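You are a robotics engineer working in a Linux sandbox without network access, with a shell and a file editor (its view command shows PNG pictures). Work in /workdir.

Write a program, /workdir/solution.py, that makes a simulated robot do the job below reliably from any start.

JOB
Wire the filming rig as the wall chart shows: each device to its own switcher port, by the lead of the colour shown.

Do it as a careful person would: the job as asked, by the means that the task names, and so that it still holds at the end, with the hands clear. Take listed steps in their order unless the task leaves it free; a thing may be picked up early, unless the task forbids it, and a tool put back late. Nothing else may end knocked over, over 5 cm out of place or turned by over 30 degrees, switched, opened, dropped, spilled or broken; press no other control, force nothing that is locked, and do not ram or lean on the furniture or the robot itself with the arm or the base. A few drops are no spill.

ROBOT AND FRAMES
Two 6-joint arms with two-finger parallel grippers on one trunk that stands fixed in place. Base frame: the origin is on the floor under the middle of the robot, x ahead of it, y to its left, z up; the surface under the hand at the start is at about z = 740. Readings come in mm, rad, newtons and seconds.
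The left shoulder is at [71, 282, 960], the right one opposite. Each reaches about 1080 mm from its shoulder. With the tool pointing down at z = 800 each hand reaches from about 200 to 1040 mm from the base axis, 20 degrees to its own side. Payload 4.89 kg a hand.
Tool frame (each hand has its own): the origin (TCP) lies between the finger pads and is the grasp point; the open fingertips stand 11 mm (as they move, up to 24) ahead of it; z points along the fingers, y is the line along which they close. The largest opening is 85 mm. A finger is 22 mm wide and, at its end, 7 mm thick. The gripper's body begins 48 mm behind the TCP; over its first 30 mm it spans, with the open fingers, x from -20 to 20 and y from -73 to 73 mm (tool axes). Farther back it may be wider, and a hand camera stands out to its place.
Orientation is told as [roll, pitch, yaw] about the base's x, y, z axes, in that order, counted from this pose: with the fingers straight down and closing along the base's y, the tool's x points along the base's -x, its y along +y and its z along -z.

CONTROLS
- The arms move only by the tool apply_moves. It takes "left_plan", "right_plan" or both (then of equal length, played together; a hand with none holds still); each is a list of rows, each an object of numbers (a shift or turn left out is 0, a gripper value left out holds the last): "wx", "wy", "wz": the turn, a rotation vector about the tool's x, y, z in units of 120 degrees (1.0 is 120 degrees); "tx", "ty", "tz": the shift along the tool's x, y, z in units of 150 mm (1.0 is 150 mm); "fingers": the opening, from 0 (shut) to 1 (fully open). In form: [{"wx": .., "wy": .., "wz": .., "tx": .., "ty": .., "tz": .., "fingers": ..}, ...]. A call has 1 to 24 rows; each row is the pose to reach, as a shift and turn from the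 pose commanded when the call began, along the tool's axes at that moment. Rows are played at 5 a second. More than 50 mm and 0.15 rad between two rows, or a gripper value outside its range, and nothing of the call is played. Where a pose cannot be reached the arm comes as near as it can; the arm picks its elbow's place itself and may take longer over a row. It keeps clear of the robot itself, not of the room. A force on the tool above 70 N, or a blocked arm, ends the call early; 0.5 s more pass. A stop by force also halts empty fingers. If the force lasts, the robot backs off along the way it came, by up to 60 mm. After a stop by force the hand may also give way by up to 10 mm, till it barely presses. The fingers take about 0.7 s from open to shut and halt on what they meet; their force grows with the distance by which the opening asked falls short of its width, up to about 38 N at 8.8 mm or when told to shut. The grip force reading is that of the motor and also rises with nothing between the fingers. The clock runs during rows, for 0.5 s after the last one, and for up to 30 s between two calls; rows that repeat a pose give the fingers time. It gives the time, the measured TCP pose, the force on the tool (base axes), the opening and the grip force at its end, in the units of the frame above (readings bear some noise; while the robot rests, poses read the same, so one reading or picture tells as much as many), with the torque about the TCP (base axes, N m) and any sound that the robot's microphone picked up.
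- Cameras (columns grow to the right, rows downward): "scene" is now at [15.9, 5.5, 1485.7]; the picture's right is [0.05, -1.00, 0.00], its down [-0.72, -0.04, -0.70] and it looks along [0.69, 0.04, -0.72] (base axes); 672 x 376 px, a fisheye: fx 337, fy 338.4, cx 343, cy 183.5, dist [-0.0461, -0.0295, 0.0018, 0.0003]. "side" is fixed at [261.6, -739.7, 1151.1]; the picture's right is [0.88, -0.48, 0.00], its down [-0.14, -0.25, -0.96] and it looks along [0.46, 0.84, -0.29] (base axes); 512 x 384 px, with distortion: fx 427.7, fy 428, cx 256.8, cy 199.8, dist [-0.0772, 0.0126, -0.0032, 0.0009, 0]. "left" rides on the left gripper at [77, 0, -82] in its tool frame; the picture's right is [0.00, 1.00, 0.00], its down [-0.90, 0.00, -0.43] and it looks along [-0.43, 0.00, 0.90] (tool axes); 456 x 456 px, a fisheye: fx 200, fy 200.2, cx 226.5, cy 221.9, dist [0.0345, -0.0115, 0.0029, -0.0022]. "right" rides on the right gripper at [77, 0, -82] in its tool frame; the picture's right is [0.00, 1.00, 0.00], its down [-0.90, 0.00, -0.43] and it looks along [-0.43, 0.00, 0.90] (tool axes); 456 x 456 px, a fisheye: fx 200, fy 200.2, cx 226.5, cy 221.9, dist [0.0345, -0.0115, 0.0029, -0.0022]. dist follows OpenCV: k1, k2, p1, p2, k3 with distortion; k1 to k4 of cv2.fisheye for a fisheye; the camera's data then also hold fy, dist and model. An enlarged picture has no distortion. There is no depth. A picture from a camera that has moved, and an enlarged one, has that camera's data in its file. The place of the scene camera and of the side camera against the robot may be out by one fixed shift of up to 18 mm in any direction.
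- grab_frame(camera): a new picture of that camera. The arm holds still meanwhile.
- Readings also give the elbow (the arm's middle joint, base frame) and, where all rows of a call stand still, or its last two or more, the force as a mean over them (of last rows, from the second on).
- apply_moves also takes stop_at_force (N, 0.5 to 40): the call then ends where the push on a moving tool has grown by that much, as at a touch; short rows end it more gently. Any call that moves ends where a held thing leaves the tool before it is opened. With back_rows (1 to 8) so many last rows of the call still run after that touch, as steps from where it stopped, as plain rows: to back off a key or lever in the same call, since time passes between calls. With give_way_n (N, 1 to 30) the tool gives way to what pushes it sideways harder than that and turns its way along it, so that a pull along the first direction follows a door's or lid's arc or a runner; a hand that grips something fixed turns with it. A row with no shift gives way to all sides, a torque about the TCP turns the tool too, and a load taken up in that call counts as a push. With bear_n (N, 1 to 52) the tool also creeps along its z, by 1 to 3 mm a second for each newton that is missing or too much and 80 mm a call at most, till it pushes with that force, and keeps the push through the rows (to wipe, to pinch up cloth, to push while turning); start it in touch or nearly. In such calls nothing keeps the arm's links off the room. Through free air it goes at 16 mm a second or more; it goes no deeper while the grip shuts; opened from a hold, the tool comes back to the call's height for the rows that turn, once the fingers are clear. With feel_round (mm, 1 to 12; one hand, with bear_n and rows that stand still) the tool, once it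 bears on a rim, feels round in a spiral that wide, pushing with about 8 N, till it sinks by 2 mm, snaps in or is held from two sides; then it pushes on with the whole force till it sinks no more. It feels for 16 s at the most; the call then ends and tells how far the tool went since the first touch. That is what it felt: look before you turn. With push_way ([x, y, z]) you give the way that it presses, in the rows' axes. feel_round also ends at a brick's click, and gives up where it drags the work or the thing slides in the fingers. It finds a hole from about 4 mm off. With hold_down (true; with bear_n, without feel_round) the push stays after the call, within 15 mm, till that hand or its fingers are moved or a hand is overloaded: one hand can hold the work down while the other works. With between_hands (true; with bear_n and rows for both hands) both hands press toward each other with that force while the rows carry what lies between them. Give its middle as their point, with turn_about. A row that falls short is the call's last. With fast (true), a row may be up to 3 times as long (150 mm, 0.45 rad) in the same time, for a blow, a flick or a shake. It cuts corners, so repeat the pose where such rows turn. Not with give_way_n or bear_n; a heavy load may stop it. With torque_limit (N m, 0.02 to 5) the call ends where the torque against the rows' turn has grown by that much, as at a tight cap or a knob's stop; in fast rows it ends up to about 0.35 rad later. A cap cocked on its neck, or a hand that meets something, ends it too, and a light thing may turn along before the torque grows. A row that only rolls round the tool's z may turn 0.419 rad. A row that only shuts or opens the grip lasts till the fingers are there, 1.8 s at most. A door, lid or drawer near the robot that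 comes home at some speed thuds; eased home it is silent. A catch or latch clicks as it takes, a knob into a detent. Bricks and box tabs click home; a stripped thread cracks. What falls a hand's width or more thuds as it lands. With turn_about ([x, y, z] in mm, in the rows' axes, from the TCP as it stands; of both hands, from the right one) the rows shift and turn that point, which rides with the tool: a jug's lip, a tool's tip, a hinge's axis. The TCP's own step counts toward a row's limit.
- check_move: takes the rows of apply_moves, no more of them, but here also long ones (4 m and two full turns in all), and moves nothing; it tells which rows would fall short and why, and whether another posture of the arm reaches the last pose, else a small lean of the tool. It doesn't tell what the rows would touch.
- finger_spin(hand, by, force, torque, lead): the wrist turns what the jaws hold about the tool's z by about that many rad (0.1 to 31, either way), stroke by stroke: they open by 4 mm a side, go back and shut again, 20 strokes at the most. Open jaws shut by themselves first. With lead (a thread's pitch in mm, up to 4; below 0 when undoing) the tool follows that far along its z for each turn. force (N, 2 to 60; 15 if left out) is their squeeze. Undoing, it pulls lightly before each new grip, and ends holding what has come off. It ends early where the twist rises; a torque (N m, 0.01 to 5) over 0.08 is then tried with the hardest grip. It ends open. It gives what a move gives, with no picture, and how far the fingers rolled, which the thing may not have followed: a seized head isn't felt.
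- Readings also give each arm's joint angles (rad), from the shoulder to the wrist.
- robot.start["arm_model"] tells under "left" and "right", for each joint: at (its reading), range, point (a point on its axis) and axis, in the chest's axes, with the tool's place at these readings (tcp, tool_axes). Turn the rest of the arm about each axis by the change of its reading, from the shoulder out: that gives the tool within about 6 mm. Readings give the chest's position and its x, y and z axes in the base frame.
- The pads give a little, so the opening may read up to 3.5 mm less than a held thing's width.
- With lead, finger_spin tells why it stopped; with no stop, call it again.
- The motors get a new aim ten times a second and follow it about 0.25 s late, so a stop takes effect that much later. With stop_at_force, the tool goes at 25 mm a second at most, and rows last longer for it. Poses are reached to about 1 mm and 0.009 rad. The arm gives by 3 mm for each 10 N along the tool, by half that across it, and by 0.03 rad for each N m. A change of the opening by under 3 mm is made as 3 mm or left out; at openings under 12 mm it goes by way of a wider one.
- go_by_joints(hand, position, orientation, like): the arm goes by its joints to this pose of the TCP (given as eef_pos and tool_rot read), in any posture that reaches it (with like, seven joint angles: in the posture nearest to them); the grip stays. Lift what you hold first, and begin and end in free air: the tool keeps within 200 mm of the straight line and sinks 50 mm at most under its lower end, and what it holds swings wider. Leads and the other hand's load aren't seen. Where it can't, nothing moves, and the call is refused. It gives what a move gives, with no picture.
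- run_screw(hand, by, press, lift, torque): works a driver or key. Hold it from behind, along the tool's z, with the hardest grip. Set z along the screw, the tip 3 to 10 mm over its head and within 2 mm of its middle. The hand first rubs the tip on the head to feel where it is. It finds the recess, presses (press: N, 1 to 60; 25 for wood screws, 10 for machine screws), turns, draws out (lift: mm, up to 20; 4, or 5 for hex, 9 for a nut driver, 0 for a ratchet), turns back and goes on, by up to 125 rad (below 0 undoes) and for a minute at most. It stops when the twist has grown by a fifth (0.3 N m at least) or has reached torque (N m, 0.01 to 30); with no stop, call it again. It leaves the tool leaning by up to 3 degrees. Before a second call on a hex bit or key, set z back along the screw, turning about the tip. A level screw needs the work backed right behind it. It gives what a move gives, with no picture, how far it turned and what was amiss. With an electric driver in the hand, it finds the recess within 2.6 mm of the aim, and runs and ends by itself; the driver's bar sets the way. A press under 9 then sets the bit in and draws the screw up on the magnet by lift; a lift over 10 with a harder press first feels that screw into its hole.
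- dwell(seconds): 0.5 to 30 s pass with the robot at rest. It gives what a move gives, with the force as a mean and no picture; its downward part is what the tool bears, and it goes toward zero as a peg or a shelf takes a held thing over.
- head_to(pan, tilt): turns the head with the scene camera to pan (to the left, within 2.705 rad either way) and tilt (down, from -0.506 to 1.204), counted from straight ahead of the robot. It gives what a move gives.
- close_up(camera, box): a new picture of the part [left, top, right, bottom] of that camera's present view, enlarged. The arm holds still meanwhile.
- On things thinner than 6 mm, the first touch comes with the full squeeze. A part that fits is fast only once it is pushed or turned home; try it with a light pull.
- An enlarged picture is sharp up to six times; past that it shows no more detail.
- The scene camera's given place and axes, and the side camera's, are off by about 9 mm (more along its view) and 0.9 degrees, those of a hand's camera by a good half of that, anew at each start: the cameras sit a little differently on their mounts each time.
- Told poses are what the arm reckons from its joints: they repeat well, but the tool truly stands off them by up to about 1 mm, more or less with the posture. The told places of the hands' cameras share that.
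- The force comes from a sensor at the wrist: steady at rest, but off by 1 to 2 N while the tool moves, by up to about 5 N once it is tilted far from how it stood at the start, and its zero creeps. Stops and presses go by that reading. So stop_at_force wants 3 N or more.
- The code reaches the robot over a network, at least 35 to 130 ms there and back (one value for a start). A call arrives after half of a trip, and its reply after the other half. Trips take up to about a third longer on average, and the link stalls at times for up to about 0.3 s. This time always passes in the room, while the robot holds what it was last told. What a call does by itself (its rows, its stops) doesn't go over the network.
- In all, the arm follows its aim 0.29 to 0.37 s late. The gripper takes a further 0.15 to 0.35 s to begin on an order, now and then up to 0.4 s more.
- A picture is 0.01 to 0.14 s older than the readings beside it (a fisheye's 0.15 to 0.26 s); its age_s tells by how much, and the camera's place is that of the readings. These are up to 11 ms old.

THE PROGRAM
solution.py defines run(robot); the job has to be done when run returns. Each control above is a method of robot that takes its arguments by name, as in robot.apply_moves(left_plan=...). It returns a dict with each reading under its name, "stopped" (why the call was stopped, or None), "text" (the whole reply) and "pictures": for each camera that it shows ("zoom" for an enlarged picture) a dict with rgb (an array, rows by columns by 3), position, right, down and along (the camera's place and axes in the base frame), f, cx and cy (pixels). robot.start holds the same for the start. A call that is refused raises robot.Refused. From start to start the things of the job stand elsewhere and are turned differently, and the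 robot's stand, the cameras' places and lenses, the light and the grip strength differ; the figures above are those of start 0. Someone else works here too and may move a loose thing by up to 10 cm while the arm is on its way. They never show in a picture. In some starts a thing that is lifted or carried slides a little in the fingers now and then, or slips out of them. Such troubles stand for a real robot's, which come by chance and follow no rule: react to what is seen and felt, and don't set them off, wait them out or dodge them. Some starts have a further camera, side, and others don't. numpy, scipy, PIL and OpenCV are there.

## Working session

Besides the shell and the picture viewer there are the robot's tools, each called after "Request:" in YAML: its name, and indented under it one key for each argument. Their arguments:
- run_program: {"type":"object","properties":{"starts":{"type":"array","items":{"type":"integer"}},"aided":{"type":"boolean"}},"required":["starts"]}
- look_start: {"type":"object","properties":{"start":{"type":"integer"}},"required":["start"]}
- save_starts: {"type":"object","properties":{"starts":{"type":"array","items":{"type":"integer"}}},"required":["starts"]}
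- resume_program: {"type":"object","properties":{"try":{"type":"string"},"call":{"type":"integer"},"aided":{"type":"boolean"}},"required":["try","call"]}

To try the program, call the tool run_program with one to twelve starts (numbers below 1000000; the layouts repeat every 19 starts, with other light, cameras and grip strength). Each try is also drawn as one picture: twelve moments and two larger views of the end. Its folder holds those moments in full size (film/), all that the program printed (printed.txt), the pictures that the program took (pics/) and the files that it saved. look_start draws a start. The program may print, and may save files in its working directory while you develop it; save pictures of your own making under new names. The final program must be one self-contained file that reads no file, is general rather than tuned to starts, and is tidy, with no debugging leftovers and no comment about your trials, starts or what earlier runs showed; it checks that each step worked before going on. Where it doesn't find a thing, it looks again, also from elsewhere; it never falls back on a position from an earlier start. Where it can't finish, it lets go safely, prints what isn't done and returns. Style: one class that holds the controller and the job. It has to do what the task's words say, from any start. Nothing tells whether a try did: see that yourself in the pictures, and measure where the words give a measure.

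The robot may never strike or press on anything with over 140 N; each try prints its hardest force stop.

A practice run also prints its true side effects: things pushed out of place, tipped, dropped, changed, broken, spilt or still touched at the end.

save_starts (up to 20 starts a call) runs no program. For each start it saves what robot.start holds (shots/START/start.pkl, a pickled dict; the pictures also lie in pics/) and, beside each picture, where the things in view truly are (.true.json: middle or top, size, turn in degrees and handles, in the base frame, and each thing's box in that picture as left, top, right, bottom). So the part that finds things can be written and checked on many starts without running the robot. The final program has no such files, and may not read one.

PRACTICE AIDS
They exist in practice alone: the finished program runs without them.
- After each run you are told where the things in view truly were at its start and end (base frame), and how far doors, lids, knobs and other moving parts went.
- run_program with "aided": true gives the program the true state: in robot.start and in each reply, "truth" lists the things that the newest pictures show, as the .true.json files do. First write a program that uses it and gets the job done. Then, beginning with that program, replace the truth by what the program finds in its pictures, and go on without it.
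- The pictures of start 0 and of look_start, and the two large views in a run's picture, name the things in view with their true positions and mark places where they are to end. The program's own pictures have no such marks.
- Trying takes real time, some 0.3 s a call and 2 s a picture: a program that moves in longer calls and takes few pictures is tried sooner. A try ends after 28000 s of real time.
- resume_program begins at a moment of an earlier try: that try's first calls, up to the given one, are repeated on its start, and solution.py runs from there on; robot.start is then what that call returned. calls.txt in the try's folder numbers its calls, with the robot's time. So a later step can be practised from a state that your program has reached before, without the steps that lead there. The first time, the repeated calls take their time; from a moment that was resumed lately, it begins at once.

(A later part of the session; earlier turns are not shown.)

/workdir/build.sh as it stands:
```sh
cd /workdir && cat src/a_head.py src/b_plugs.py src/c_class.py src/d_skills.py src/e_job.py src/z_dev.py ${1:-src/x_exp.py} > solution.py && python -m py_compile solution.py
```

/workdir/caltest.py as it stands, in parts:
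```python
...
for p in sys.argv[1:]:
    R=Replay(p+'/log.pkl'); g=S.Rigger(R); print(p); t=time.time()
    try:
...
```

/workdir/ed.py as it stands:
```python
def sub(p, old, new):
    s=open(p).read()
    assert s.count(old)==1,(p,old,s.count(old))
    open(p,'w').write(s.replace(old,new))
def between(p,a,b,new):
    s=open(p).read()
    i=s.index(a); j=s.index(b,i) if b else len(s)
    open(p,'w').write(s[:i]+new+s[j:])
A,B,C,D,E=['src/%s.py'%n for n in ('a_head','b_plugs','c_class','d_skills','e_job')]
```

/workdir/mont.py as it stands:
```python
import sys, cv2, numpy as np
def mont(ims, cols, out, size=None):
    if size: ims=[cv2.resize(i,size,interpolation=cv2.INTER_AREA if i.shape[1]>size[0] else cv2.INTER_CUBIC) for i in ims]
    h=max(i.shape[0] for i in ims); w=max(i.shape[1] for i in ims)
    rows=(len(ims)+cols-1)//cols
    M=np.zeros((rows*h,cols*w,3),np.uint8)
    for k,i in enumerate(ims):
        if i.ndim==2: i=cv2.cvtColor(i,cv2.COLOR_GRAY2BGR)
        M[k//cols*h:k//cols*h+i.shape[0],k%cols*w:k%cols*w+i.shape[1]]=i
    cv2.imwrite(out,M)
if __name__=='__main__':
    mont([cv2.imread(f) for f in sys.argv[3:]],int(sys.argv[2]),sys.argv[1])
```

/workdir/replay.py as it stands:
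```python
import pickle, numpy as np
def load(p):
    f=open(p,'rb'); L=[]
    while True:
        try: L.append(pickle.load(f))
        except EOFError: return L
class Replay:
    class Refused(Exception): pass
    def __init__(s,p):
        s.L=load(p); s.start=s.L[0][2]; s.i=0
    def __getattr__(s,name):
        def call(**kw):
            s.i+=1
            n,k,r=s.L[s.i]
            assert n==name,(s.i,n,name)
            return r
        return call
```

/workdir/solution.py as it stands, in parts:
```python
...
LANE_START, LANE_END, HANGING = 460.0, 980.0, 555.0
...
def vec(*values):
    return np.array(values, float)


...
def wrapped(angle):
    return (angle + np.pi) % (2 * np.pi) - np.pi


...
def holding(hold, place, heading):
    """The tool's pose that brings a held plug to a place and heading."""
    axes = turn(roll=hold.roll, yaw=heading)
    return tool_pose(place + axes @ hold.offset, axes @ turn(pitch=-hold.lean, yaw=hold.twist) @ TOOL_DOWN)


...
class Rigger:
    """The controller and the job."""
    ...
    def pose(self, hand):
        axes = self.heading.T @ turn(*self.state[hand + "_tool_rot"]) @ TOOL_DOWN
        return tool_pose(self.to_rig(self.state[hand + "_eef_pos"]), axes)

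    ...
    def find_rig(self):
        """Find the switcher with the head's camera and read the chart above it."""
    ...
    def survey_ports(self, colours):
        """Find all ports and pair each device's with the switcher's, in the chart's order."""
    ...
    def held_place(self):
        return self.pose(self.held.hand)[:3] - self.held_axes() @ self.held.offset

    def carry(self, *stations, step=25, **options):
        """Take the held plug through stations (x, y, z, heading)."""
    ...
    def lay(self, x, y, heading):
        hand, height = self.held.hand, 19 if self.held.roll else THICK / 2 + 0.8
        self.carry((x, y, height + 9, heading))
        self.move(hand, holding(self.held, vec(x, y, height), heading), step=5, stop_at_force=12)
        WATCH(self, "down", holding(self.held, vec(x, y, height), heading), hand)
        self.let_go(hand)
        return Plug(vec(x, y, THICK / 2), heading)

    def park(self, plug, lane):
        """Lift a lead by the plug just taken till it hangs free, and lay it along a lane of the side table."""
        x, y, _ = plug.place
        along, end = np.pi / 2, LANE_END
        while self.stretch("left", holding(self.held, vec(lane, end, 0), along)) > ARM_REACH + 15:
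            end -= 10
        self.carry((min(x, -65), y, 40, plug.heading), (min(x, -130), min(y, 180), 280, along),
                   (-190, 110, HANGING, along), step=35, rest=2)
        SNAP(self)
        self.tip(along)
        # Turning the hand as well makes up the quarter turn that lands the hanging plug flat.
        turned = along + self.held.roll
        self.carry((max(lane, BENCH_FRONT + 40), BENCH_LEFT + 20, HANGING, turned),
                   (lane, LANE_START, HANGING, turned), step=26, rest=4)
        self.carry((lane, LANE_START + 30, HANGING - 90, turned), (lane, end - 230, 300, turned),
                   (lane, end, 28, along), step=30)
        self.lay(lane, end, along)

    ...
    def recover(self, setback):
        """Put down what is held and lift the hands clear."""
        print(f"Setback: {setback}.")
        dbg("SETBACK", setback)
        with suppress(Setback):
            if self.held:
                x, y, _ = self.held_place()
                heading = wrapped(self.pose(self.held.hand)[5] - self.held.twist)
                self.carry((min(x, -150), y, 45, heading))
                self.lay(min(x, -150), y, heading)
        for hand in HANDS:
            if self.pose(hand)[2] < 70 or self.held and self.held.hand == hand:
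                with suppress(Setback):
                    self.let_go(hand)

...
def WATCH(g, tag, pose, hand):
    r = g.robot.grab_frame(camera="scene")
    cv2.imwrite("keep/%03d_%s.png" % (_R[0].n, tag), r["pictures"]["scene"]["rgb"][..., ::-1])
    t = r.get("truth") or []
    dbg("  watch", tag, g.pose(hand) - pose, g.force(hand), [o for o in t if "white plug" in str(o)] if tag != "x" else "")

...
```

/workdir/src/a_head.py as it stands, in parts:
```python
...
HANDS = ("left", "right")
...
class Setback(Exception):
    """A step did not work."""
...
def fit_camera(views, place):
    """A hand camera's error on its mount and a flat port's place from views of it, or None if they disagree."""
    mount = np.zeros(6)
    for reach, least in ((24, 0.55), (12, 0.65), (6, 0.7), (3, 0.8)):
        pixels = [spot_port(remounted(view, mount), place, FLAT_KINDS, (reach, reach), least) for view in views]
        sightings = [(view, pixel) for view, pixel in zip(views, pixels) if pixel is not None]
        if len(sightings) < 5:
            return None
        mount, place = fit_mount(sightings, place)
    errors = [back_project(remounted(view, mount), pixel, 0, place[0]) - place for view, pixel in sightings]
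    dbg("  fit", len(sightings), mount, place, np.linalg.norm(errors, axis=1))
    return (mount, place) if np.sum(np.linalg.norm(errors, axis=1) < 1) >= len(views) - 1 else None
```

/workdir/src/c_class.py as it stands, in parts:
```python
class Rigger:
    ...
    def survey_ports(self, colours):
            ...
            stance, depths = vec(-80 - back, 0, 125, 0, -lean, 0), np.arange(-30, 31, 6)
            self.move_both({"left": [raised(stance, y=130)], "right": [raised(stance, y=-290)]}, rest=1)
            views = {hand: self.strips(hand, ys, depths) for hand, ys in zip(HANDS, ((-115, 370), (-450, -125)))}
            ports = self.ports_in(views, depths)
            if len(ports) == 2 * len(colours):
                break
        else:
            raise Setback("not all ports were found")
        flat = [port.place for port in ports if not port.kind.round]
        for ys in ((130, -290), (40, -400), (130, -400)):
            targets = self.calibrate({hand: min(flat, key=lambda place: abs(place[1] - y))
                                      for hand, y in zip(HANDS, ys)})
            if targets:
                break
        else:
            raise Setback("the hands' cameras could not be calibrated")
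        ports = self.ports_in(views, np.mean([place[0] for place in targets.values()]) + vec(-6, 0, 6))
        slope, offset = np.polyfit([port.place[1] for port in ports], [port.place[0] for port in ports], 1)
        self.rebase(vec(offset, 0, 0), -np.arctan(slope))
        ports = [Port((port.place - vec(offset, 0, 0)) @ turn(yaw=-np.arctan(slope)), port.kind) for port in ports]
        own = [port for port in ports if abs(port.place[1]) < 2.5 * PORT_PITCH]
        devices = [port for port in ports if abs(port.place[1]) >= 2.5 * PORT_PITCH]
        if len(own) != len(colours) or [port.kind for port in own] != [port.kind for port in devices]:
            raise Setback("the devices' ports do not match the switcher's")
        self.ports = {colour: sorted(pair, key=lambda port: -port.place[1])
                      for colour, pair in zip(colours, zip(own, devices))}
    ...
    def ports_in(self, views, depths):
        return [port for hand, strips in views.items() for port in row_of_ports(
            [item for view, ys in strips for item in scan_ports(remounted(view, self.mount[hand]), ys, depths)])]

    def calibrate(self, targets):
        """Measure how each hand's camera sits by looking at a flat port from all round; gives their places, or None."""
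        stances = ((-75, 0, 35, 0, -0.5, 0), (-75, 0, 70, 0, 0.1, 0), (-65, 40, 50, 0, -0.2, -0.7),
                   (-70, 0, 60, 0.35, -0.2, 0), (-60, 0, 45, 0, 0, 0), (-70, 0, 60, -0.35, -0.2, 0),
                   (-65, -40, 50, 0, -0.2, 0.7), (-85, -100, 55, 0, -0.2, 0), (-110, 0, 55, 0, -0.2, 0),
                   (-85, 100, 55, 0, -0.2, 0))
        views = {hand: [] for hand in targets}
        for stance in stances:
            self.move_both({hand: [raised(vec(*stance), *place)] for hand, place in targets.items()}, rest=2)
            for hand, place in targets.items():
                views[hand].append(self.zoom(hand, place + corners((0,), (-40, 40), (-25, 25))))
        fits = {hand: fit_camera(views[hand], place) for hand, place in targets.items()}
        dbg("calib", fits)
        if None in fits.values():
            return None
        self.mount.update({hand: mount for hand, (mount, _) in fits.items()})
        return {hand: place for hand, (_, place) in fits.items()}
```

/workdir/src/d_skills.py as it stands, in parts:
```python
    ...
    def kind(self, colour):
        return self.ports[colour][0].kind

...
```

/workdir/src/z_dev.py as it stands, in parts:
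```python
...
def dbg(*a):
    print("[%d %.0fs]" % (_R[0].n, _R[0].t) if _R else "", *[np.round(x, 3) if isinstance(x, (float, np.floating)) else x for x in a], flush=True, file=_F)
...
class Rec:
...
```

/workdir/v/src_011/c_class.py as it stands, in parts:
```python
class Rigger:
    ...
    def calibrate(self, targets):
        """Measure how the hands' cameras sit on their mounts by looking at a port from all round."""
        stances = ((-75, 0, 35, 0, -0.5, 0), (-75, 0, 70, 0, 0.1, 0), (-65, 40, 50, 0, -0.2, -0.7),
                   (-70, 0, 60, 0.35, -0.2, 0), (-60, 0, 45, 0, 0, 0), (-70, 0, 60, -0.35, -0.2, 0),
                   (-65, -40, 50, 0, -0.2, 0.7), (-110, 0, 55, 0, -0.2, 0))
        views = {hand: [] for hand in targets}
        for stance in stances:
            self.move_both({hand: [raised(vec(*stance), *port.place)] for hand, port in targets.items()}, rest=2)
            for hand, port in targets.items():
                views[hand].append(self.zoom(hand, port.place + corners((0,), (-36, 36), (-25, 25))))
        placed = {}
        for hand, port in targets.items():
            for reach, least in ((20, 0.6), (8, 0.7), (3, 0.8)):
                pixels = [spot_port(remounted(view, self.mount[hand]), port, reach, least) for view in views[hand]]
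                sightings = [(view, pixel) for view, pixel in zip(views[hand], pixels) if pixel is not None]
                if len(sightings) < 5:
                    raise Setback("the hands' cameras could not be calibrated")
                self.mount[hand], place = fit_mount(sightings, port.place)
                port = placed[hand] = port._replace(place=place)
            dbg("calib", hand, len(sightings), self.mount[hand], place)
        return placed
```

```bash
cd /workdir && grep -v "eased\|  aim\|  at " runs/021_start50/dbg.txt | sed "s/'name': 'white plug', //g; s/'size': \[17.0, 12.0, 49.0\], //g" | cut -c1-280 | head -50
```

```text
[12 294s]   take white left [-173.942  362.411    6.   ] -179.854 1 5 False short -0.421 [-0.198 -0.301  0.4  ]
[13 295s]   grip 12.1 [-0.638  0.    22.1  ] [-1.     0.    22.421] 0.0 [-0.398 -0.302  0.9  ]
[21 315s]   watch down [ -2.952 -10.036  12.614   0.007   0.005   0.031] [-2.198 -0.411  0.4  ] [{'centre': [587.0, 482.0, 747.0], 'yaw': -177.0, 'tilt': 86, 'foot_top_z': [739.0, 754.0]}, {'centre': [558.0, 1001.0, 773.0], 'yaw': 2.0, 'tilt': 90, 'foot_top_z': [763.0, 784.0]}]
[47 334s]   take white left [-169.029  453.022    6.   ] -87.725 1 5 True short 1.985 [-0.896 -0.705  5.1  ]
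[49 336s]   grip 16.7 [-6.61  -0.    20.215] [-5.987  0.    20.089] -0.015 [ 0.001 -0.2    0.2  ]
[53 343s]   watch down [ 0.043 -0.159 -0.215 -0.001  0.004  0.   ] [-0.197 -0.601  0.   ] [{'centre': [555.0, 89.0, 748.0], 'yaw': -178.0, 'tilt': 86, 'foot_top_z': [740.0, 755.0]}, {'centre': [564.0, 608.0, 749.0], 'yaw': 22.0, 'tilt': 78, 'foot_top_z': [738.0, 760.0]}]
[60 359s]   take white right [-200.139   62.263    6.   ] -87.448 1 5 True short 1.785 [-1.095 -0.906  7.3  ]
[62 361s]   grip 16.7 [-6.277  0.    19.915] [-5.987  0.    20.089] -0.215 [0.897 0.505 0.8  ]
[65 368s]   gauge 2.2 3.5 5.157
[71 375s]   push [ 4.195  0.339 -0.058] [-6.199 -0.231  2.3  ] [-0.    -0.262 -0.002] False
[72 376s]   push [7.023 0.652 0.012] [-13.194  -1.166   2.7  ] [ 0.    -0.269 -0.002] False
[73 378s]   > apply_moves  snap
[73 378s]   push [10.688  0.319 -0.308] [-16.19   -1.981   3.4  ] [-0.002 -0.267  0.007] True
[86 399s]   take white left [-190.108  165.549    6.   ] 104.908 1 5 True short 2.285 [-2.104  0.889  5.9  ]
[88 401s]   grip 17.1 [-6.034  0.    19.915] [-5.987  0.    20.089] 0.285 [-0.096 -0.7    0.3  ]
[91 407s]   gauge 0.8 6.0 5.077
[97 414s]   push [ 1.92  -0.765 -0.039] [-9.911  2.15   2.3  ] [-0.004 -0.313  0.   ] False
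[98 415s]   push [5.547 0.007 0.024] [-16.519   3.817   2.2  ] [ 0.    -0.309  0.008] False
[99 416s]   > apply_moves  snap
[99 416s]   push [10.334  0.053  0.071] [-15.215   2.924   1.8  ] [ 0.004 -0.314  0.002] True
[102 420s] {('yellow', 0), ('yellow', 1), ('white', 1), ('white', 0)}
```

```bash
cd /workdir && python - <<'E'
from ed import *
sub(D,'''        # Turning the hand as well makes up the quarter turn that lands the hanging plug flat.
        turned = along + self.held.roll
''','''        # Where the wrist allows it, turning the hand makes up the quarter turn that lands the hanging plug flat.
        turned = along if self.held.twist else along + self.held.roll
''')
sub(D,'''        WATCH(self, "down", holding(self.held, vec(x, y, height), heading), hand)
''','')
sub(E,'''                x, y, _ = self.held_place()
                heading = wrapped(self.pose(self.held.hand)[5] - self.held.twist)
                self.carry((min(x, -150), y, 45, heading))
                self.lay(min(x, -150), y, heading)
''','''                x, y, z = self.held_place()
                heading = wrapped(self.pose(self.held.hand)[5] - self.held.twist)
                if z > 100:
                    y, heading = min(y + z - 100, LANE_END - 130), np.pi / 2
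                self.carry((min(x, -150), y, 45, heading))
                self.lay(min(x, -150), y, heading)
''')
E
sh build.sh && grep -n "TIPPING\|WATCH(" solution.py && sed -n '/def park/,/Plugging in/p' solution.py
```

```text
45:LEAN, TIPPING, WIDEST_YAW = 0.21, 0.85, 2.25
893:            self.held = self.held._replace(roll=-np.copysign(TIPPING, heading))
1221:def WATCH(g, tag, pose, hand):
    def park(self, plug, lane):
        """Lift a lead by the plug just taken till it hangs free, and lay it along a lane of the side table."""
        x, y, _ = plug.place
        along, end = np.pi / 2, LANE_END
        while self.stretch("left", holding(self.held, vec(lane, end, 0), along)) > ARM_REACH + 15:
            end -= 10
        self.carry((min(x, -65), y, 40, plug.heading), (min(x, -130), min(y, 180), 280, along),
                   (-190, 110, HANGING, along), step=35, rest=2)
        SNAP(self)
        self.tip(along)
        # Where the wrist allows it, turning the hand makes up the quarter turn that lands the hanging plug flat.
        turned = along if self.held.twist else along + self.held.roll
        self.carry((max(lane, BENCH_FRONT + 40), BENCH_LEFT + 20, HANGING, turned),
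                   (lane, LANE_START, HANGING, turned), step=26, rest=4)
        self.carry((lane, LANE_START + 30, HANGING - 90, turned), (lane, end - 230, 300, turned),
                   (lane, end, 28, along), step=30)
        self.lay(lane, end, along)

    # Plugging in
```

Request:
run_program:
  starts: [41,50,55,56,57,58,59,60,61,62,63,64]

```text
start 41: the program ran to its end; ended at 93 s after 110 calls; force stops 0; side effects: none; picture: runs/022_start41/film.png
truly, at the start (base frame, mm): red lead middle [703.0, 72.0, 743.0]; red plug middle [714.0, 335.0, 746.0], turned -3.0 degrees; red plug middle [712.0, -189.0, 746.0], turned -173.0 degrees; blue lead middle [731.0, 27.0, 743.0]; blue plug middle [733.0, 254.0, 746.0], turned -1.0 degrees; blue plug middle [731.0, -200.0, 746.0], turned -178.0 degrees; green lead middle [629.0, -47.0, 743.0]; green plug middle [609.0, 182.0, 746.0], turned 5.0 degrees; green plug middle [648.0, -277.0, 746.0], turned -175.0 degrees; white lead middle [683.0, -38.0, 743.0]; white plug middle [678.0, 224.0, 746.0], turned 1.0 degrees; white plug middle [689.0, -301.0, 746.0], turned -179.0 degrees; yellow lead middle [578.0, 0.0, 743.0]; yellow plug middle [564.0, 262.0, 746.0], turned 3.0 degrees; yellow plug middle [592.0, -262.0, 746.0], turned -177.0 degrees
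truly, at the end (base frame, mm): red lead middle [703.0, 72.0, 743.0]; red plug middle [714.0, 335.0, 746.0], turned -3.0 degrees; red plug middle [712.0, -189.0, 746.0], turned -173.0 degrees; blue lead middle [731.0, 27.0, 743.0]; blue plug middle [733.0, 254.0, 746.0], turned -1.0 degrees; blue plug middle [731.0, -200.0, 746.0], turned -178.0 degrees; green lead middle [629.0, -47.0, 743.0]; green plug middle [609.0, 182.0, 746.0], turned 5.0 degrees; green plug middle [648.0, -277.0, 746.0], turned -175.0 degrees; white lead middle [683.0, -38.0, 743.0]; white plug middle [678.0, 224.0, 746.0], turned 1.0 degrees; white plug middle [689.0, -301.0, 746.0], turned -179.0 degrees; yellow lead middle [578.0, 0.0, 743.0]; yellow plug middle [564.0, 262.0, 746.0], turned 3.0 degrees; yellow plug middle [592.0, -262.0, 746.0], turned -177.0 degrees
Setback: the hands' cameras could not be calibrated.
Not wired: red, blue, green, white, yellow.

start 50: the program ran to its end; ended at 96 s after 110 calls; force stops 0; side effects: none; picture: runs/022_start50/film.png
truly, at the start (base frame, mm): red lead middle [711.0, -28.0, 743.0]; red plug middle [696.0, 234.0, 746.0], turned 3.0 degrees; red plug middle [727.0, -290.0, 746.0], turned -177.0 degrees; blue lead middle [674.0, -112.0, 743.0]; blue plug middle [684.0, 115.0, 746.0], turned -3.0 degrees; blue plug middle [663.0, -339.0, 746.0], turned 177.0 degrees; green lead middle [503.0, -42.0, 743.0]; green plug middle [503.0, 188.0, 746.0], turned 0.0 degrees; green plug middle [503.0, -272.0, 746.0], turned 180.0 degrees; white lead middle [625.0, -41.0, 743.0]; white plug middle [628.0, 221.0, 746.0], turned -1.0 degrees; white plug middle [622.0, -304.0, 746.0], turned 179.0 degrees; yellow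 lead middle [551.0, -50.0, 743.0]; yellow plug middle [546.0, 213.0, 746.0], turned 1.0 degrees; yellow plug middle [556.0, -312.0, 746.0], turned -179.0 degrees
truly, at the end (base frame, mm): red lead middle [711.0, -28.0, 743.0]; red plug middle [696.0, 234.0, 746.0], turned 3.0 degrees; red plug middle [727.0, -290.0, 746.0], turned -177.0 degrees; blue lead middle [674.0, -112.0, 743.0]; blue plug middle [684.0, 115.0, 746.0], turned -3.0 degrees; blue plug middle [663.0, -339.0, 746.0], turned 177.0 degrees; green lead middle [503.0, -42.0, 743.0]; green plug middle [503.0, 188.0, 746.0], turned 0.0 degrees; green plug middle [503.0, -272.0, 746.0], turned 180.0 degrees; white lead middle [625.0, -41.0, 743.0]; white plug middle [628.0, 221.0, 746.0], turned -1.0 degrees; white plug middle [622.0, -304.0, 746.0], turned 179.0 degrees; yellow lead middle [551.0, -50.0, 743.0]; yellow plug middle [546.0, 213.0, 746.0], turned 1.0 degrees; yellow plug middle [556.0, -312.0, 746.0], turned -179.0 degrees
Setback: the hands' cameras could not be calibrated.
Not wired: red, blue, green, white, yellow.

start 55: the program ran to its end; ended at 100 s after 110 calls; force stops 0; side effects: none; picture: runs/022_start55/film.png
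truly, at the start (base frame, mm): red lead middle [552.0, -31.0, 743.0]; red plug middle [527.0, 231.0, 746.0], turned 6.0 degrees; red plug middle [578.0, -292.0, 746.0], turned -171.0 degrees; blue lead middle [699.0, 18.0, 743.0]; blue plug middle [725.0, 244.0, 746.0], turned -7.0 degrees; blue plug middle [672.0, -208.0, 746.0], turned 173.0 degrees; green lead middle [485.0, -135.0, 743.0]; green plug middle [489.0, 95.0, 746.0], turned -1.0 degrees; green plug middle [481.0, -365.0, 746.0], turned 179.0 degrees; white lead middle [726.0, -141.0, 743.0]; white plug middle [744.0, 121.0, 746.0], turned -7.0 degrees; white plug middle [724.0, -403.0, 746.0], turned -180.0 degrees; yellow lead middle [577.0, -129.0, 743.0]; yellow plug middle [559.0, 133.0, 746.0], turned 4.0 degrees; yellow plug middle [594.0, -391.0, 746.0], turned -176.0 degrees
truly, at the end (base frame, mm): red lead middle [552.0, -31.0, 743.0]; red plug middle [527.0, 231.0, 746.0], turned 6.0 degrees; red plug middle [578.0, -292.0, 746.0], turned -171.0 degrees; blue lead middle [699.0, 18.0, 743.0]; blue plug middle [725.0, 244.0, 746.0], turned -7.0 degrees; blue plug middle [672.0, -208.0, 746.0], turned 173.0 degrees; green lead middle [485.0, -135.0, 743.0]; green plug middle [489.0, 95.0, 746.0], turned -1.0 degrees; green plug middle [481.0, -365.0, 746.0], turned 179.0 degrees; white lead middle [726.0, -141.0, 743.0]; white plug middle [744.0, 121.0, 746.0], turned -7.0 degrees; white plug middle [724.0, -403.0, 746.0], turned -180.0 degrees; yellow lead middle [577.0, -129.0, 743.0]; yellow plug middle [559.0, 133.0, 746.0], turned 4.0 degrees; yellow plug middle [594.0, -391.0, 746.0], turned -176.0 degrees
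Setback: the hands' cameras could not be calibrated.
Not wired: red, blue, green, white, yellow.

start 56: the program ran to its end; ended at 94 s after 114 calls; force stops 0; side effects: none; picture: runs/022_start56/film.png
truly, at the start (base frame, mm): red lead middle [645.0, 67.0, 745.0]; red plug middle [649.0, 329.0, 746.0], turned -1.0 degrees; red plug middle [660.0, -194.0, 746.0], turned -177.0 degrees; blue lead middle [775.0, -62.0, 743.0]; blue plug middle [807.0, 163.0, 746.0], turned -8.0 degrees; blue plug middle [742.0, -287.0, 746.0], turned 172.0 degrees; green lead middle [659.0, 40.0, 743.0]; green plug middle [710.0, 263.0, 746.0], turned -10.0 degrees; green plug middle [604.0, -182.0, 746.0], turned 168.0 degrees; white lead middle [708.0, -67.0, 743.0]; white plug middle [714.0, 195.0, 746.0], turned -1.0 degrees; white plug middle [701.0, -330.0, 746.0], turned 179.0 degrees; yellow lead middle [642.0, -62.0, 744.0]; yellow plug middle [637.0, 197.0, 746.0], turned 1.0 degrees; yellow plug middle [653.0, -320.0, 746.0], turned -169.0 degrees
truly, at the end (base frame, mm): red lead middle [645.0, 67.0, 745.0]; red plug middle [649.0, 329.0, 746.0], turned -1.0 degrees; red plug middle [660.0, -194.0, 746.0], turned -177.0 degrees; blue lead middle [775.0, -62.0, 743.0]; blue plug middle [807.0, 163.0, 746.0], turned -8.0 degrees; blue plug middle [742.0, -287.0, 746.0], turned 172.0 degrees; green lead middle [659.0, 40.0, 743.0]; green plug middle [710.0, 263.0, 746.0], turned -10.0 degrees; green plug middle [604.0, -182.0, 746.0], turned 168.0 degrees; white lead middle [708.0, -67.0, 743.0]; white plug middle [714.0, 195.0, 746.0], turned -1.0 degrees; white plug middle [701.0, -330.0, 746.0], turned 179.0 degrees; yellow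 lead middle [642.0, -62.0, 744.0]; yellow plug middle [637.0, 197.0, 746.0], turned 1.0 degrees; yellow plug middle [653.0, -320.0, 746.0], turned -169.0 degrees
Setback: the hands' cameras could not be calibrated.
Not wired: red, blue, green, white, yellow.

start 57: the program ran to its end; ended at 92 s after 110 calls; force stops 0; side effects: none; picture: runs/022_start57/film.png
truly, at the start (base frame, mm): red lead middle [691.0, 108.0, 745.0]; red plug middle [628.0, 363.0, 746.0], turned 11.0 degrees; red plug middle [743.0, -149.0, 746.0], turned -176.0 degrees; blue lead middle [720.0, 137.0, 743.0]; blue plug middle [704.0, 363.0, 746.0], turned 0.0 degrees; blue plug middle [754.0, -88.0, 746.0], turned -176.0 degrees; green lead middle [537.0, 45.0, 743.0]; green plug middle [528.0, 275.0, 746.0], turned 2.0 degrees; green plug middle [546.0, -185.0, 746.0], turned -178.0 degrees; white lead middle [713.0, -65.0, 743.0]; white plug middle [690.0, 197.0, 746.0], turned 5.0 degrees; white plug middle [747.0, -325.0, 746.0], turned -172.0 degrees; yellow lead middle [723.0, 22.0, 744.0]; yellow plug middle [747.0, 271.0, 746.0], turned 14.0 degrees; yellow plug middle [689.0, -225.0, 746.0], turned -165.0 degrees
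truly, at the end (base frame, mm): red lead middle [691.0, 108.0, 745.0]; red plug middle [628.0, 363.0, 746.0], turned 11.0 degrees; red plug middle [743.0, -149.0, 746.0], turned -176.0 degrees; blue lead middle [720.0, 137.0, 743.0]; blue plug middle [704.0, 363.0, 746.0], turned 0.0 degrees; blue plug middle [754.0, -88.0, 746.0], turned -176.0 degrees; green lead middle [537.0, 45.0, 743.0]; green plug middle [528.0, 275.0, 746.0], turned 2.0 degrees; green plug middle [546.0, -185.0, 746.0], turned -178.0 degrees; white lead middle [713.0, -65.0, 743.0]; white plug middle [690.0, 197.0, 746.0], turned 5.0 degrees; white plug middle [747.0, -325.0, 746.0], turned -172.0 degrees; yellow lead middle [723.0, 22.0, 744.0]; yellow plug middle [747.0, 271.0, 746.0], turned 14.0 degrees; yellow plug middle [689.0, -225.0, 746.0], turned -165.0 degrees
Setback: the hands' cameras could not be calibrated.
Not wired: red, blue, green, white, yellow.

start 58: the program ran to its end; ended at 101 s after 110 calls; force stops 0; side effects: none; picture: runs/022_start58/film.png
truly, at the start (base frame, mm): red lead middle [695.0, 9.0, 744.0]; red plug middle [729.0, 266.0, 746.0], turned -11.0 degrees; red plug middle [658.0, -246.0, 746.0], turned -176.0 degrees; blue lead middle [786.0, -14.0, 743.0]; blue plug middle [752.0, 211.0, 746.0], turned 8.0 degrees; blue plug middle [824.0, -238.0, 748.0], turned -168.0 degrees; green lead middle [594.0, 36.0, 743.0]; green plug middle [585.0, 266.0, 746.0], turned 2.0 degrees; green plug middle [603.0, -193.0, 746.0], turned -178.0 degrees; white lead middle [820.0, -86.0, 743.0]; white plug middle [823.0, 177.0, 746.0], turned -1.0 degrees; white plug middle [817.0, -348.0, 746.0], turned 179.0 degrees; yellow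 lead middle [672.0, -137.0, 743.0]; yellow plug middle [648.0, 125.0, 746.0], turned 5.0 degrees; yellow plug middle [697.0, -398.0, 746.0], turned -175.0 degrees
truly, at the end (base frame, mm): red lead middle [695.0, 9.0, 744.0]; red plug middle [729.0, 266.0, 746.0], turned -11.0 degrees; red plug middle [658.0, -246.0, 746.0], turned -176.0 degrees; blue lead middle [786.0, -14.0, 743.0]; blue plug middle [752.0, 211.0, 746.0], turned 8.0 degrees; blue plug middle [824.0, -238.0, 748.0], turned -168.0 degrees; green lead middle [594.0, 36.0, 743.0]; green plug middle [585.0, 266.0, 746.0], turned 2.0 degrees; green plug middle [603.0, -193.0, 746.0], turned -178.0 degrees; white lead middle [820.0, -86.0, 743.0]; white plug middle [823.0, 177.0, 746.0], turned -1.0 degrees; white plug middle [817.0, -348.0, 746.0], turned 179.0 degrees; yellow lead middle [672.0, -137.0, 743.0]; yellow plug middle [648.0, 125.0, 746.0], turned 5.0 degrees; yellow plug middle [697.0, -398.0, 746.0], turned -175.0 degrees
Setback: the hands' cameras could not be calibrated.
Not wired: red, blue, green, white, yellow.

start 59: the program ran to its end; ended at 93 s after 110 calls; force stops 0; side effects: none; picture: runs/022_start59/film.png
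truly, at the start (base frame, mm): red lead middle [672.0, 115.0, 744.0]; red plug middle [637.0, 375.0, 746.0], turned 6.0 degrees; red plug middle [697.0, -146.0, 746.0], turned 178.0 degrees; blue lead middle [774.0, 99.0, 743.0]; blue plug middle [808.0, 324.0, 746.0], turned -8.0 degrees; blue plug middle [740.0, -126.0, 746.0], turned 171.0 degrees; green lead middle [656.0, 135.0, 743.0]; green plug middle [717.0, 355.0, 746.0], turned -10.0 degrees; green plug middle [596.0, -85.0, 746.0], turned 166.0 degrees; white lead middle [750.0, -18.0, 743.0]; white plug middle [723.0, 243.0, 746.0], turned 6.0 degrees; white plug middle [774.0, -280.0, 746.0], turned -175.0 degrees; yellow lead middle [674.0, -31.0, 744.0]; yellow plug middle [615.0, 213.0, 746.0], turned 36.0 degrees; yellow plug middle [696.0, -289.0, 746.0], turned -173.0 degrees
truly, at the end (base frame, mm): red lead middle [672.0, 115.0, 744.0]; red plug middle [637.0, 375.0, 746.0], turned 6.0 degrees; red plug middle [697.0, -146.0, 746.0], turned 178.0 degrees; blue lead middle [774.0, 99.0, 743.0]; blue plug middle [808.0, 324.0, 746.0], turned -8.0 degrees; blue plug middle [740.0, -126.0, 746.0], turned 171.0 degrees; green lead middle [656.0, 135.0, 743.0]; green plug middle [717.0, 355.0, 746.0], turned -10.0 degrees; green plug middle [596.0, -85.0, 746.0], turned 166.0 degrees; white lead middle [750.0, -18.0, 743.0]; white plug middle [723.0, 243.0, 746.0], turned 6.0 degrees; white plug middle [774.0, -280.0, 746.0], turned -175.0 degrees; yellow lead middle [674.0, -31.0, 744.0]; yellow plug middle [615.0, 213.0, 746.0], turned 36.0 degrees; yellow plug middle [696.0, -289.0, 746.0], turned -173.0 degrees
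Setback: the hands' cameras could not be calibrated.
Not wired: red, blue, green, white, yellow.

start 60: the program ran to its end; ended at 100 s after 110 calls; force stops 0; side effects: none; picture: runs/022_start60/film.png
truly, at the start (base frame, mm): red lead middle [703.0, 72.0, 743.0]; red plug middle [714.0, 335.0, 746.0], turned -3.0 degrees; red plug middle [712.0, -189.0, 746.0], turned -173.0 degrees; blue lead middle [731.0, 27.0, 743.0]; blue plug middle [733.0, 254.0, 746.0], turned -1.0 degrees; blue plug middle [731.0, -200.0, 746.0], turned -178.0 degrees; green lead middle [629.0, -47.0, 743.0]; green plug middle [609.0, 182.0, 746.0], turned 5.0 degrees; green plug middle [648.0, -277.0, 746.0], turned -175.0 degrees; white lead middle [683.0, -38.0, 743.0]; white plug middle [678.0, 224.0, 746.0], turned 1.0 degrees; white plug middle [689.0, -301.0, 746.0], turned -179.0 degrees; yellow lead middle [578.0, 0.0, 743.0]; yellow plug middle [564.0, 262.0, 746.0], turned 3.0 degrees; yellow plug middle [592.0, -262.0, 746.0], turned -177.0 degrees
truly, at the end (base frame, mm): red lead middle [703.0, 72.0, 743.0]; red plug middle [714.0, 335.0, 746.0], turned -3.0 degrees; red plug middle [712.0, -189.0, 746.0], turned -173.0 degrees; blue lead middle [731.0, 27.0, 743.0]; blue plug middle [733.0, 254.0, 746.0], turned -1.0 degrees; blue plug middle [731.0, -200.0, 746.0], turned -178.0 degrees; green lead middle [629.0, -47.0, 743.0]; green plug middle [609.0, 182.0, 746.0], turned 5.0 degrees; green plug middle [648.0, -277.0, 746.0], turned -175.0 degrees; white lead middle [683.0, -38.0, 743.0]; white plug middle [678.0, 224.0, 746.0], turned 1.0 degrees; white plug middle [689.0, -301.0, 746.0], turned -179.0 degrees; yellow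 lead middle [578.0, 0.0, 743.0]; yellow plug middle [564.0, 262.0, 746.0], turned 3.0 degrees; yellow plug middle [592.0, -262.0, 746.0], turned -177.0 degrees
Setback: the hands' cameras could not be calibrated.
Not wired: red, blue, green, white, yellow.

start 61: the program ran to its end; ended at 96 s after 110 calls; force stops 0; side effects: none; picture: runs/022_start61/film.png
truly, at the start (base frame, mm): red lead middle [545.0, 31.0, 743.0]; red plug middle [534.0, 294.0, 746.0], turned 2.0 degrees; red plug middle [554.0, -231.0, 746.0], turned -179.0 degrees; blue lead middle [712.0, -5.0, 744.0]; blue plug middle [709.0, 222.0, 746.0], turned 4.0 degrees; blue plug middle [715.0, -231.0, 746.0], turned -177.0 degrees; green lead middle [504.0, -205.0, 743.0]; green plug middle [509.0, 25.0, 746.0], turned -1.0 degrees; green plug middle [498.0, -435.0, 746.0], turned 179.0 degrees; white lead middle [692.0, -136.0, 743.0]; white plug middle [680.0, 125.0, 746.0], turned 8.0 degrees; white plug middle [678.0, -398.0, 746.0], turned 176.0 degrees; yellow lead middle [556.0, -134.0, 743.0]; yellow plug middle [484.0, 112.0, 746.0], turned 30.0 degrees; yellow plug middle [582.0, -395.0, 746.0], turned -177.0 degrees
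truly, at the end (base frame, mm): red lead middle [545.0, 31.0, 743.0]; red plug middle [534.0, 294.0, 746.0], turned 2.0 degrees; red plug middle [554.0, -231.0, 746.0], turned -179.0 degrees; blue lead middle [712.0, -5.0, 744.0]; blue plug middle [709.0, 222.0, 746.0], turned 4.0 degrees; blue plug middle [715.0, -231.0, 746.0], turned -177.0 degrees; green lead middle [504.0, -205.0, 743.0]; green plug middle [509.0, 25.0, 746.0], turned -1.0 degrees; green plug middle [498.0, -435.0, 746.0], turned 179.0 degrees; white lead middle [692.0, -136.0, 743.0]; white plug middle [680.0, 125.0, 746.0], turned 8.0 degrees; white plug middle [678.0, -398.0, 746.0], turned 176.0 degrees; yellow lead middle [556.0, -134.0, 743.0]; yellow plug middle [484.0, 112.0, 746.0], turned 30.0 degrees; yellow plug middle [582.0, -395.0, 746.0], turned -177.0 degrees
Setback: the hands' cameras could not be calibrated.
Not wired: red, blue, green, white, yellow.

start 62: the program ran to its end; ended at 93 s after 110 calls; force stops 0; side effects: none; picture: runs/022_start62/film.png
truly, at the start (base frame, mm): red lead middle [630.0, 111.0, 744.0]; red plug middle [584.0, 369.0, 746.0], turned 9.0 degrees; red plug middle [663.0, -147.0, 746.0], turned 171.0 degrees; blue lead middle [626.0, 31.0, 743.0]; blue plug middle [644.0, 255.0, 746.0], turned 0.0 degrees; blue plug middle [610.0, -194.0, 746.0], turned 180.0 degrees; green lead middle [446.0, -1.0, 743.0]; green plug middle [457.0, 229.0, 746.0], turned -3.0 degrees; green plug middle [434.0, -231.0, 746.0], turned 177.0 degrees; white lead middle [586.0, -13.0, 743.0]; white plug middle [570.0, 249.0, 746.0], turned 3.0 degrees; white plug middle [602.0, -275.0, 746.0], turned -177.0 degrees; yellow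 lead middle [517.0, -76.0, 743.0]; yellow plug middle [516.0, 187.0, 746.0], turned 0.0 degrees; yellow plug middle [518.0, -338.0, 746.0], turned -180.0 degrees
truly, at the end (base frame, mm): red lead middle [630.0, 111.0, 744.0]; red plug middle [584.0, 369.0, 746.0], turned 9.0 degrees; red plug middle [663.0, -147.0, 746.0], turned 171.0 degrees; blue lead middle [626.0, 31.0, 743.0]; blue plug middle [644.0, 255.0, 746.0], turned 0.0 degrees; blue plug middle [610.0, -194.0, 746.0], turned 180.0 degrees; green lead middle [446.0, -1.0, 743.0]; green plug middle [457.0, 229.0, 746.0], turned -3.0 degrees; green plug middle [434.0, -231.0, 746.0], turned 177.0 degrees; white lead middle [586.0, -13.0, 743.0]; white plug middle [570.0, 249.0, 746.0], turned 3.0 degrees; white plug middle [602.0, -275.0, 746.0], turned -177.0 degrees; yellow lead middle [517.0, -76.0, 743.0]; yellow plug middle [516.0, 187.0, 746.0], turned 0.0 degrees; yellow plug middle [518.0, -338.0, 746.0], turned -180.0 degrees
Setback: the hands' cameras could not be calibrated.
Not wired: red, blue, green, white, yellow.

start 63: the program ran to its end; ended at 91 s after 110 calls; force stops 0; side effects: none; picture: runs/022_start63/film.png
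truly, at the start (base frame, mm): red lead middle [661.0, -141.0, 743.0]; red plug middle [686.0, 121.0, 746.0], turned -5.0 degrees; red plug middle [636.0, -402.0, 746.0], turned 174.0 degrees; blue lead middle [639.0, -10.0, 743.0]; blue plug middle [652.0, 217.0, 746.0], turned -1.0 degrees; blue plug middle [598.0, -233.0, 746.0], turned 165.0 degrees; green lead middle [558.0, -27.0, 744.0]; green plug middle [609.0, 184.0, 746.0], turned 6.0 degrees; green plug middle [493.0, -235.0, 746.0], turned -176.0 degrees; white lead middle [724.0, -215.0, 743.0]; white plug middle [724.0, 47.0, 746.0], turned 0.0 degrees; white plug middle [724.0, -478.0, 746.0], turned -180.0 degrees; yellow lead middle [562.0, -219.0, 743.0]; yellow plug middle [538.0, 41.0, 746.0], turned 4.0 degrees; yellow plug middle [582.0, -481.0, 746.0], turned -175.0 degrees
truly, at the end (base frame, mm): red lead middle [661.0, -141.0, 743.0]; red plug middle [686.0, 121.0, 746.0], turned -5.0 degrees; red plug middle [636.0, -402.0, 746.0], turned 174.0 degrees; blue lead middle [639.0, -10.0, 743.0]; blue plug middle [652.0, 217.0, 746.0], turned -1.0 degrees; blue plug middle [598.0, -233.0, 746.0], turned 165.0 degrees; green lead middle [558.0, -27.0, 744.0]; green plug middle [609.0, 184.0, 746.0], turned 6.0 degrees; green plug middle [493.0, -235.0, 746.0], turned -176.0 degrees; white lead middle [724.0, -215.0, 743.0]; white plug middle [724.0, 47.0, 746.0], turned 0.0 degrees; white plug middle [724.0, -478.0, 746.0], turned -180.0 degrees; yellow lead middle [562.0, -219.0, 743.0]; yellow plug middle [538.0, 41.0, 746.0], turned 4.0 degrees; yellow plug middle [582.0, -481.0, 746.0], turned -175.0 degrees
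Setback: the hands' cameras could not be calibrated.
Not wired: red, blue, green, white, yellow.

start 64: the program ran to its end; ended at 100 s after 110 calls; force stops 0; side effects: none; picture: runs/022_start64/film.png
truly, at the start (base frame, mm): red lead middle [615.0, 19.0, 743.0]; red plug middle [634.0, 279.0, 746.0], turned -9.0 degrees; red plug middle [584.0, -240.0, 746.0], turned 174.0 degrees; blue lead middle [665.0, 223.0, 743.0]; blue plug middle [637.0, 446.0, 746.0], turned 9.0 degrees; blue plug middle [670.0, -3.0, 746.0], turned -176.0 degrees; green lead middle [453.0, 7.0, 744.0]; green plug middle [436.0, 236.0, 746.0], turned 6.0 degrees; green plug middle [482.0, -220.0, 746.0], turned -173.0 degrees; white lead middle [621.0, 121.0, 744.0]; white plug middle [680.0, 376.0, 746.0], turned -9.0 degrees; white plug middle [570.0, -135.0, 746.0], turned 169.0 degrees; yellow lead middle [465.0, 20.0, 743.0]; yellow plug middle [489.0, 280.0, 746.0], turned -6.0 degrees; yellow plug middle [446.0, -240.0, 746.0], turned -176.0 degrees
truly, at the end (base frame, mm): red lead middle [615.0, 19.0, 743.0]; red plug middle [634.0, 279.0, 746.0], turned -9.0 degrees; red plug middle [584.0, -240.0, 746.0], turned 174.0 degrees; blue lead middle [665.0, 223.0, 743.0]; blue plug middle [637.0, 446.0, 746.0], turned 9.0 degrees; blue plug middle [670.0, -3.0, 746.0], turned -176.0 degrees; green lead middle [453.0, 7.0, 744.0]; green plug middle [436.0, 236.0, 746.0], turned 6.0 degrees; green plug middle [482.0, -220.0, 746.0], turned -173.0 degrees; white lead middle [621.0, 121.0, 744.0]; white plug middle [680.0, 376.0, 746.0], turned -9.0 degrees; white plug middle [570.0, -135.0, 746.0], turned 169.0 degrees; yellow lead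 middle [465.0, 20.0, 743.0]; yellow plug middle [489.0, 280.0, 746.0], turned -6.0 degrees; yellow plug middle [446.0, -240.0, 746.0], turned -176.0 degrees
Setback: the hands' cameras could not be calibrated.
Not wired: red, blue, green, white, yellow.
```

```bash
cd /workdir && cut -c1-200 runs/022_start50/dbg.txt | head; cat > calview.py <<'E'
import sys, numpy as np, cv2
from replay import *
from mont import mont
import solution as S
S.dbg=lambda *a: None
R=Replay(sys.argv[1]+'/log.pkl'); g=S.Rigger(R)
ims=[]
of=S.fit_camera
def fc(views,place):
    r=of(views,place)
    if len(ims)<20:
        for v in views: ims.append(cv2.convertScaleAbs(v.rgb[...,::-1],alpha=1.5))
    return r
S.fit_camera=fc
try: g.survey_ports(g.find_rig())
except Exception as e: print(repr(e))
print([i.shape for i in ims[:10]])
mont(ims,5,'v/cal.png',(240,170))
E
python calview.py runs/022_start50
```

```text
[47 36s]   fit 8 [-0.792 -1.444  7.071  0.008  0.003  0.001] [ -5.297 180.116  31.899] [0.146 0.121 0.111 0.105 0.061 0.09  0.079 0.035]
[47 36s]   fit 8 [ 1.079 -3.7   -2.065  0.006  0.002 -0.006] [  -4.024 -270.115   32.253] [0.098 0.273 0.131 0.166 0.414 0.17  0.12  0.19 ]
[47 36s] calib {'left': None, 'right': None}
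[77 61s]   fit 8 [ 0.079 -3.509  7.189  0.003  0.     0.001] [-5.35  44.482 30.961] [0.19  0.378 0.168 0.08  0.464 0.265 0.25  0.02 ]
[77 61s]   fit 8 [ 0.427 -2.975 -2.938  0.011  0.005 -0.007] [  -3.533 -379.93    32.234] [0.179 0.131 0.139 0.064 0.062 0.075 0.069 0.081]
[77 61s] calib {'left': None, 'right': None}
[107 85s]   fit 8 [-0.489 -3.509  7.031 -0.002  0.001  0.003] [ -5.02  179.915  31.769] [0.015 0.236 0.221 0.195 0.104 0.137 0.237 0.079]
[107 85s]   fit 8 [ 1.816 -4.16  -1.873  0.004 -0.003 -0.007] [  -3.963 -380.078   32.369] [0.152 0.226 0.17  0.094 0.335 0.077 0.171 0.154]
[107 85s] calib {'left': None, 'right': None}
[107 85s] SETBACK the hands' cameras could not be calibrated
Setback("the hands' cameras could not be calibrated")
[(456, 456, 3), (456, 456, 3), (456, 456, 3), (456, 456, 3), (456, 456, 3), (456, 456, 3), (456, 456, 3), (456, 456, 3), (456, 456, 3), (456, 456, 3)]
```

View /workdir/v/cal.png

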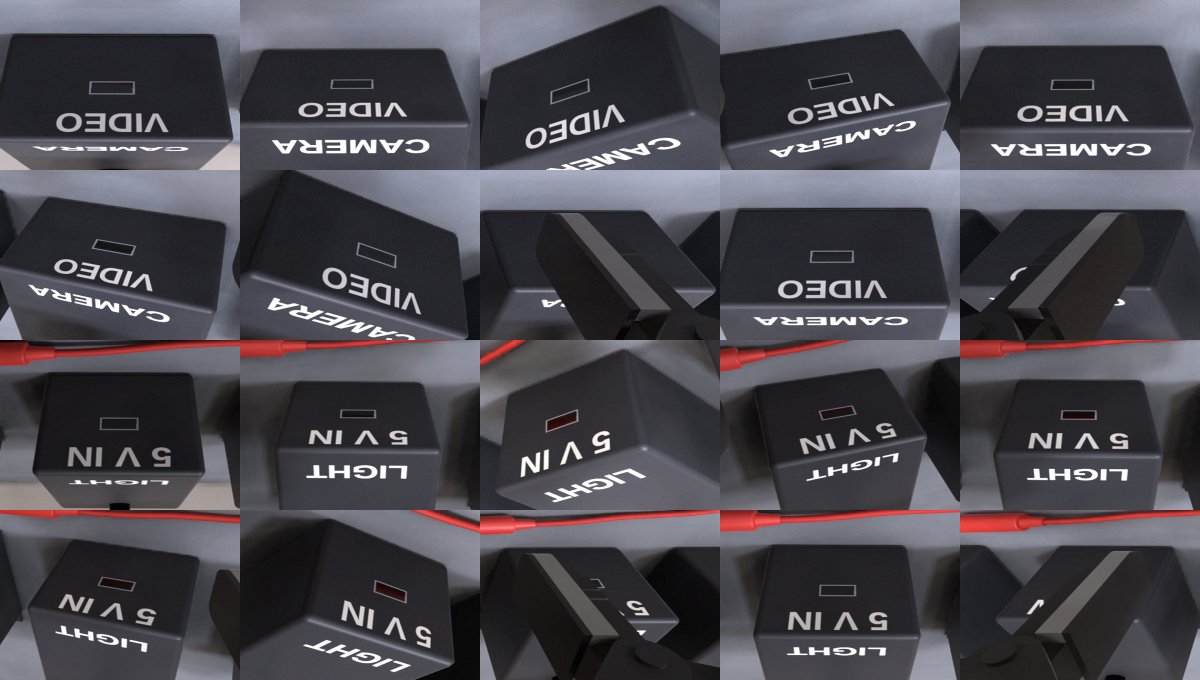

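```bash
cd /workdir && python - <<'E'
from ed import *
sub(C,'''(-65, -40, 50, 0, -0.2, 0.7), (-85, -100, 55, 0, -0.2, 0), (-110, 0, 55, 0, -0.2, 0),
                   (-85, 100, 55, 0, -0.2, 0))''','''(-65, -40, 50, 0, -0.2, 0.7), (-65, -100, 85, 0, -0.5, 0), (-110, 0, 55, 0, -0.2, 0),
                   (-65, 100, 85, 0, -0.5, 0))''')
between(C,"        flat = [port.place for port in ports","        slope, offset = np.polyfit",'''        flat, placed = [port.place for port in ports if not port.kind.round], {}
        for ys in ((130, -290), (40, -400), (130, -400)):
            placed.update(self.calibrate({hand: min(flat, key=lambda place: abs(place[1] - y))
                                          for hand, y in zip(HANDS, ys)}))
            if len(placed) == len(HANDS):
                break
        else:
            raise Setback("the hands' cameras could not be calibrated")
        ports = self.ports_in(views, np.mean([place[0] for place in placed.values()]) + vec(-6, 0, 6))
''')
sub(C,'''looking at a flat port from all round; gives their places, or None."""''','''looking at a flat port from all round; gives the ports placed."""''')
between(C,"        fits = {hand: fit_camera(",None,'''        placed = {}
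        for hand, place in targets.items():
            fit = fit_camera(views[hand], place)
            if fit:
                self.mount[hand], placed[hand] = fit
        return placed
''')
sub(A,">= len(views) - 1 else None",">= len(views) - 2 else None")
E
cat > src/x_cal.py <<'E'

def run(robot):
    g = Rigger(Rec(robot))
    g.survey_ports(g.find_rig())
    P = np.array(sorted([q.place for v in g.ports.values() for q in v], key=lambda p: p[1]))
    e = P[:, 1] - vec(-380, -270, -180, -88, -44, 0, 44, 88, 180, 300)
    dbg("RIG", g.origin, g.heading[1, 0], "y err", np.round(e - np.median(e), 1), "x", np.round(P[:, 0], 1))
E
sh build.sh src/x_cal.py && echo built
```

```text
built
```

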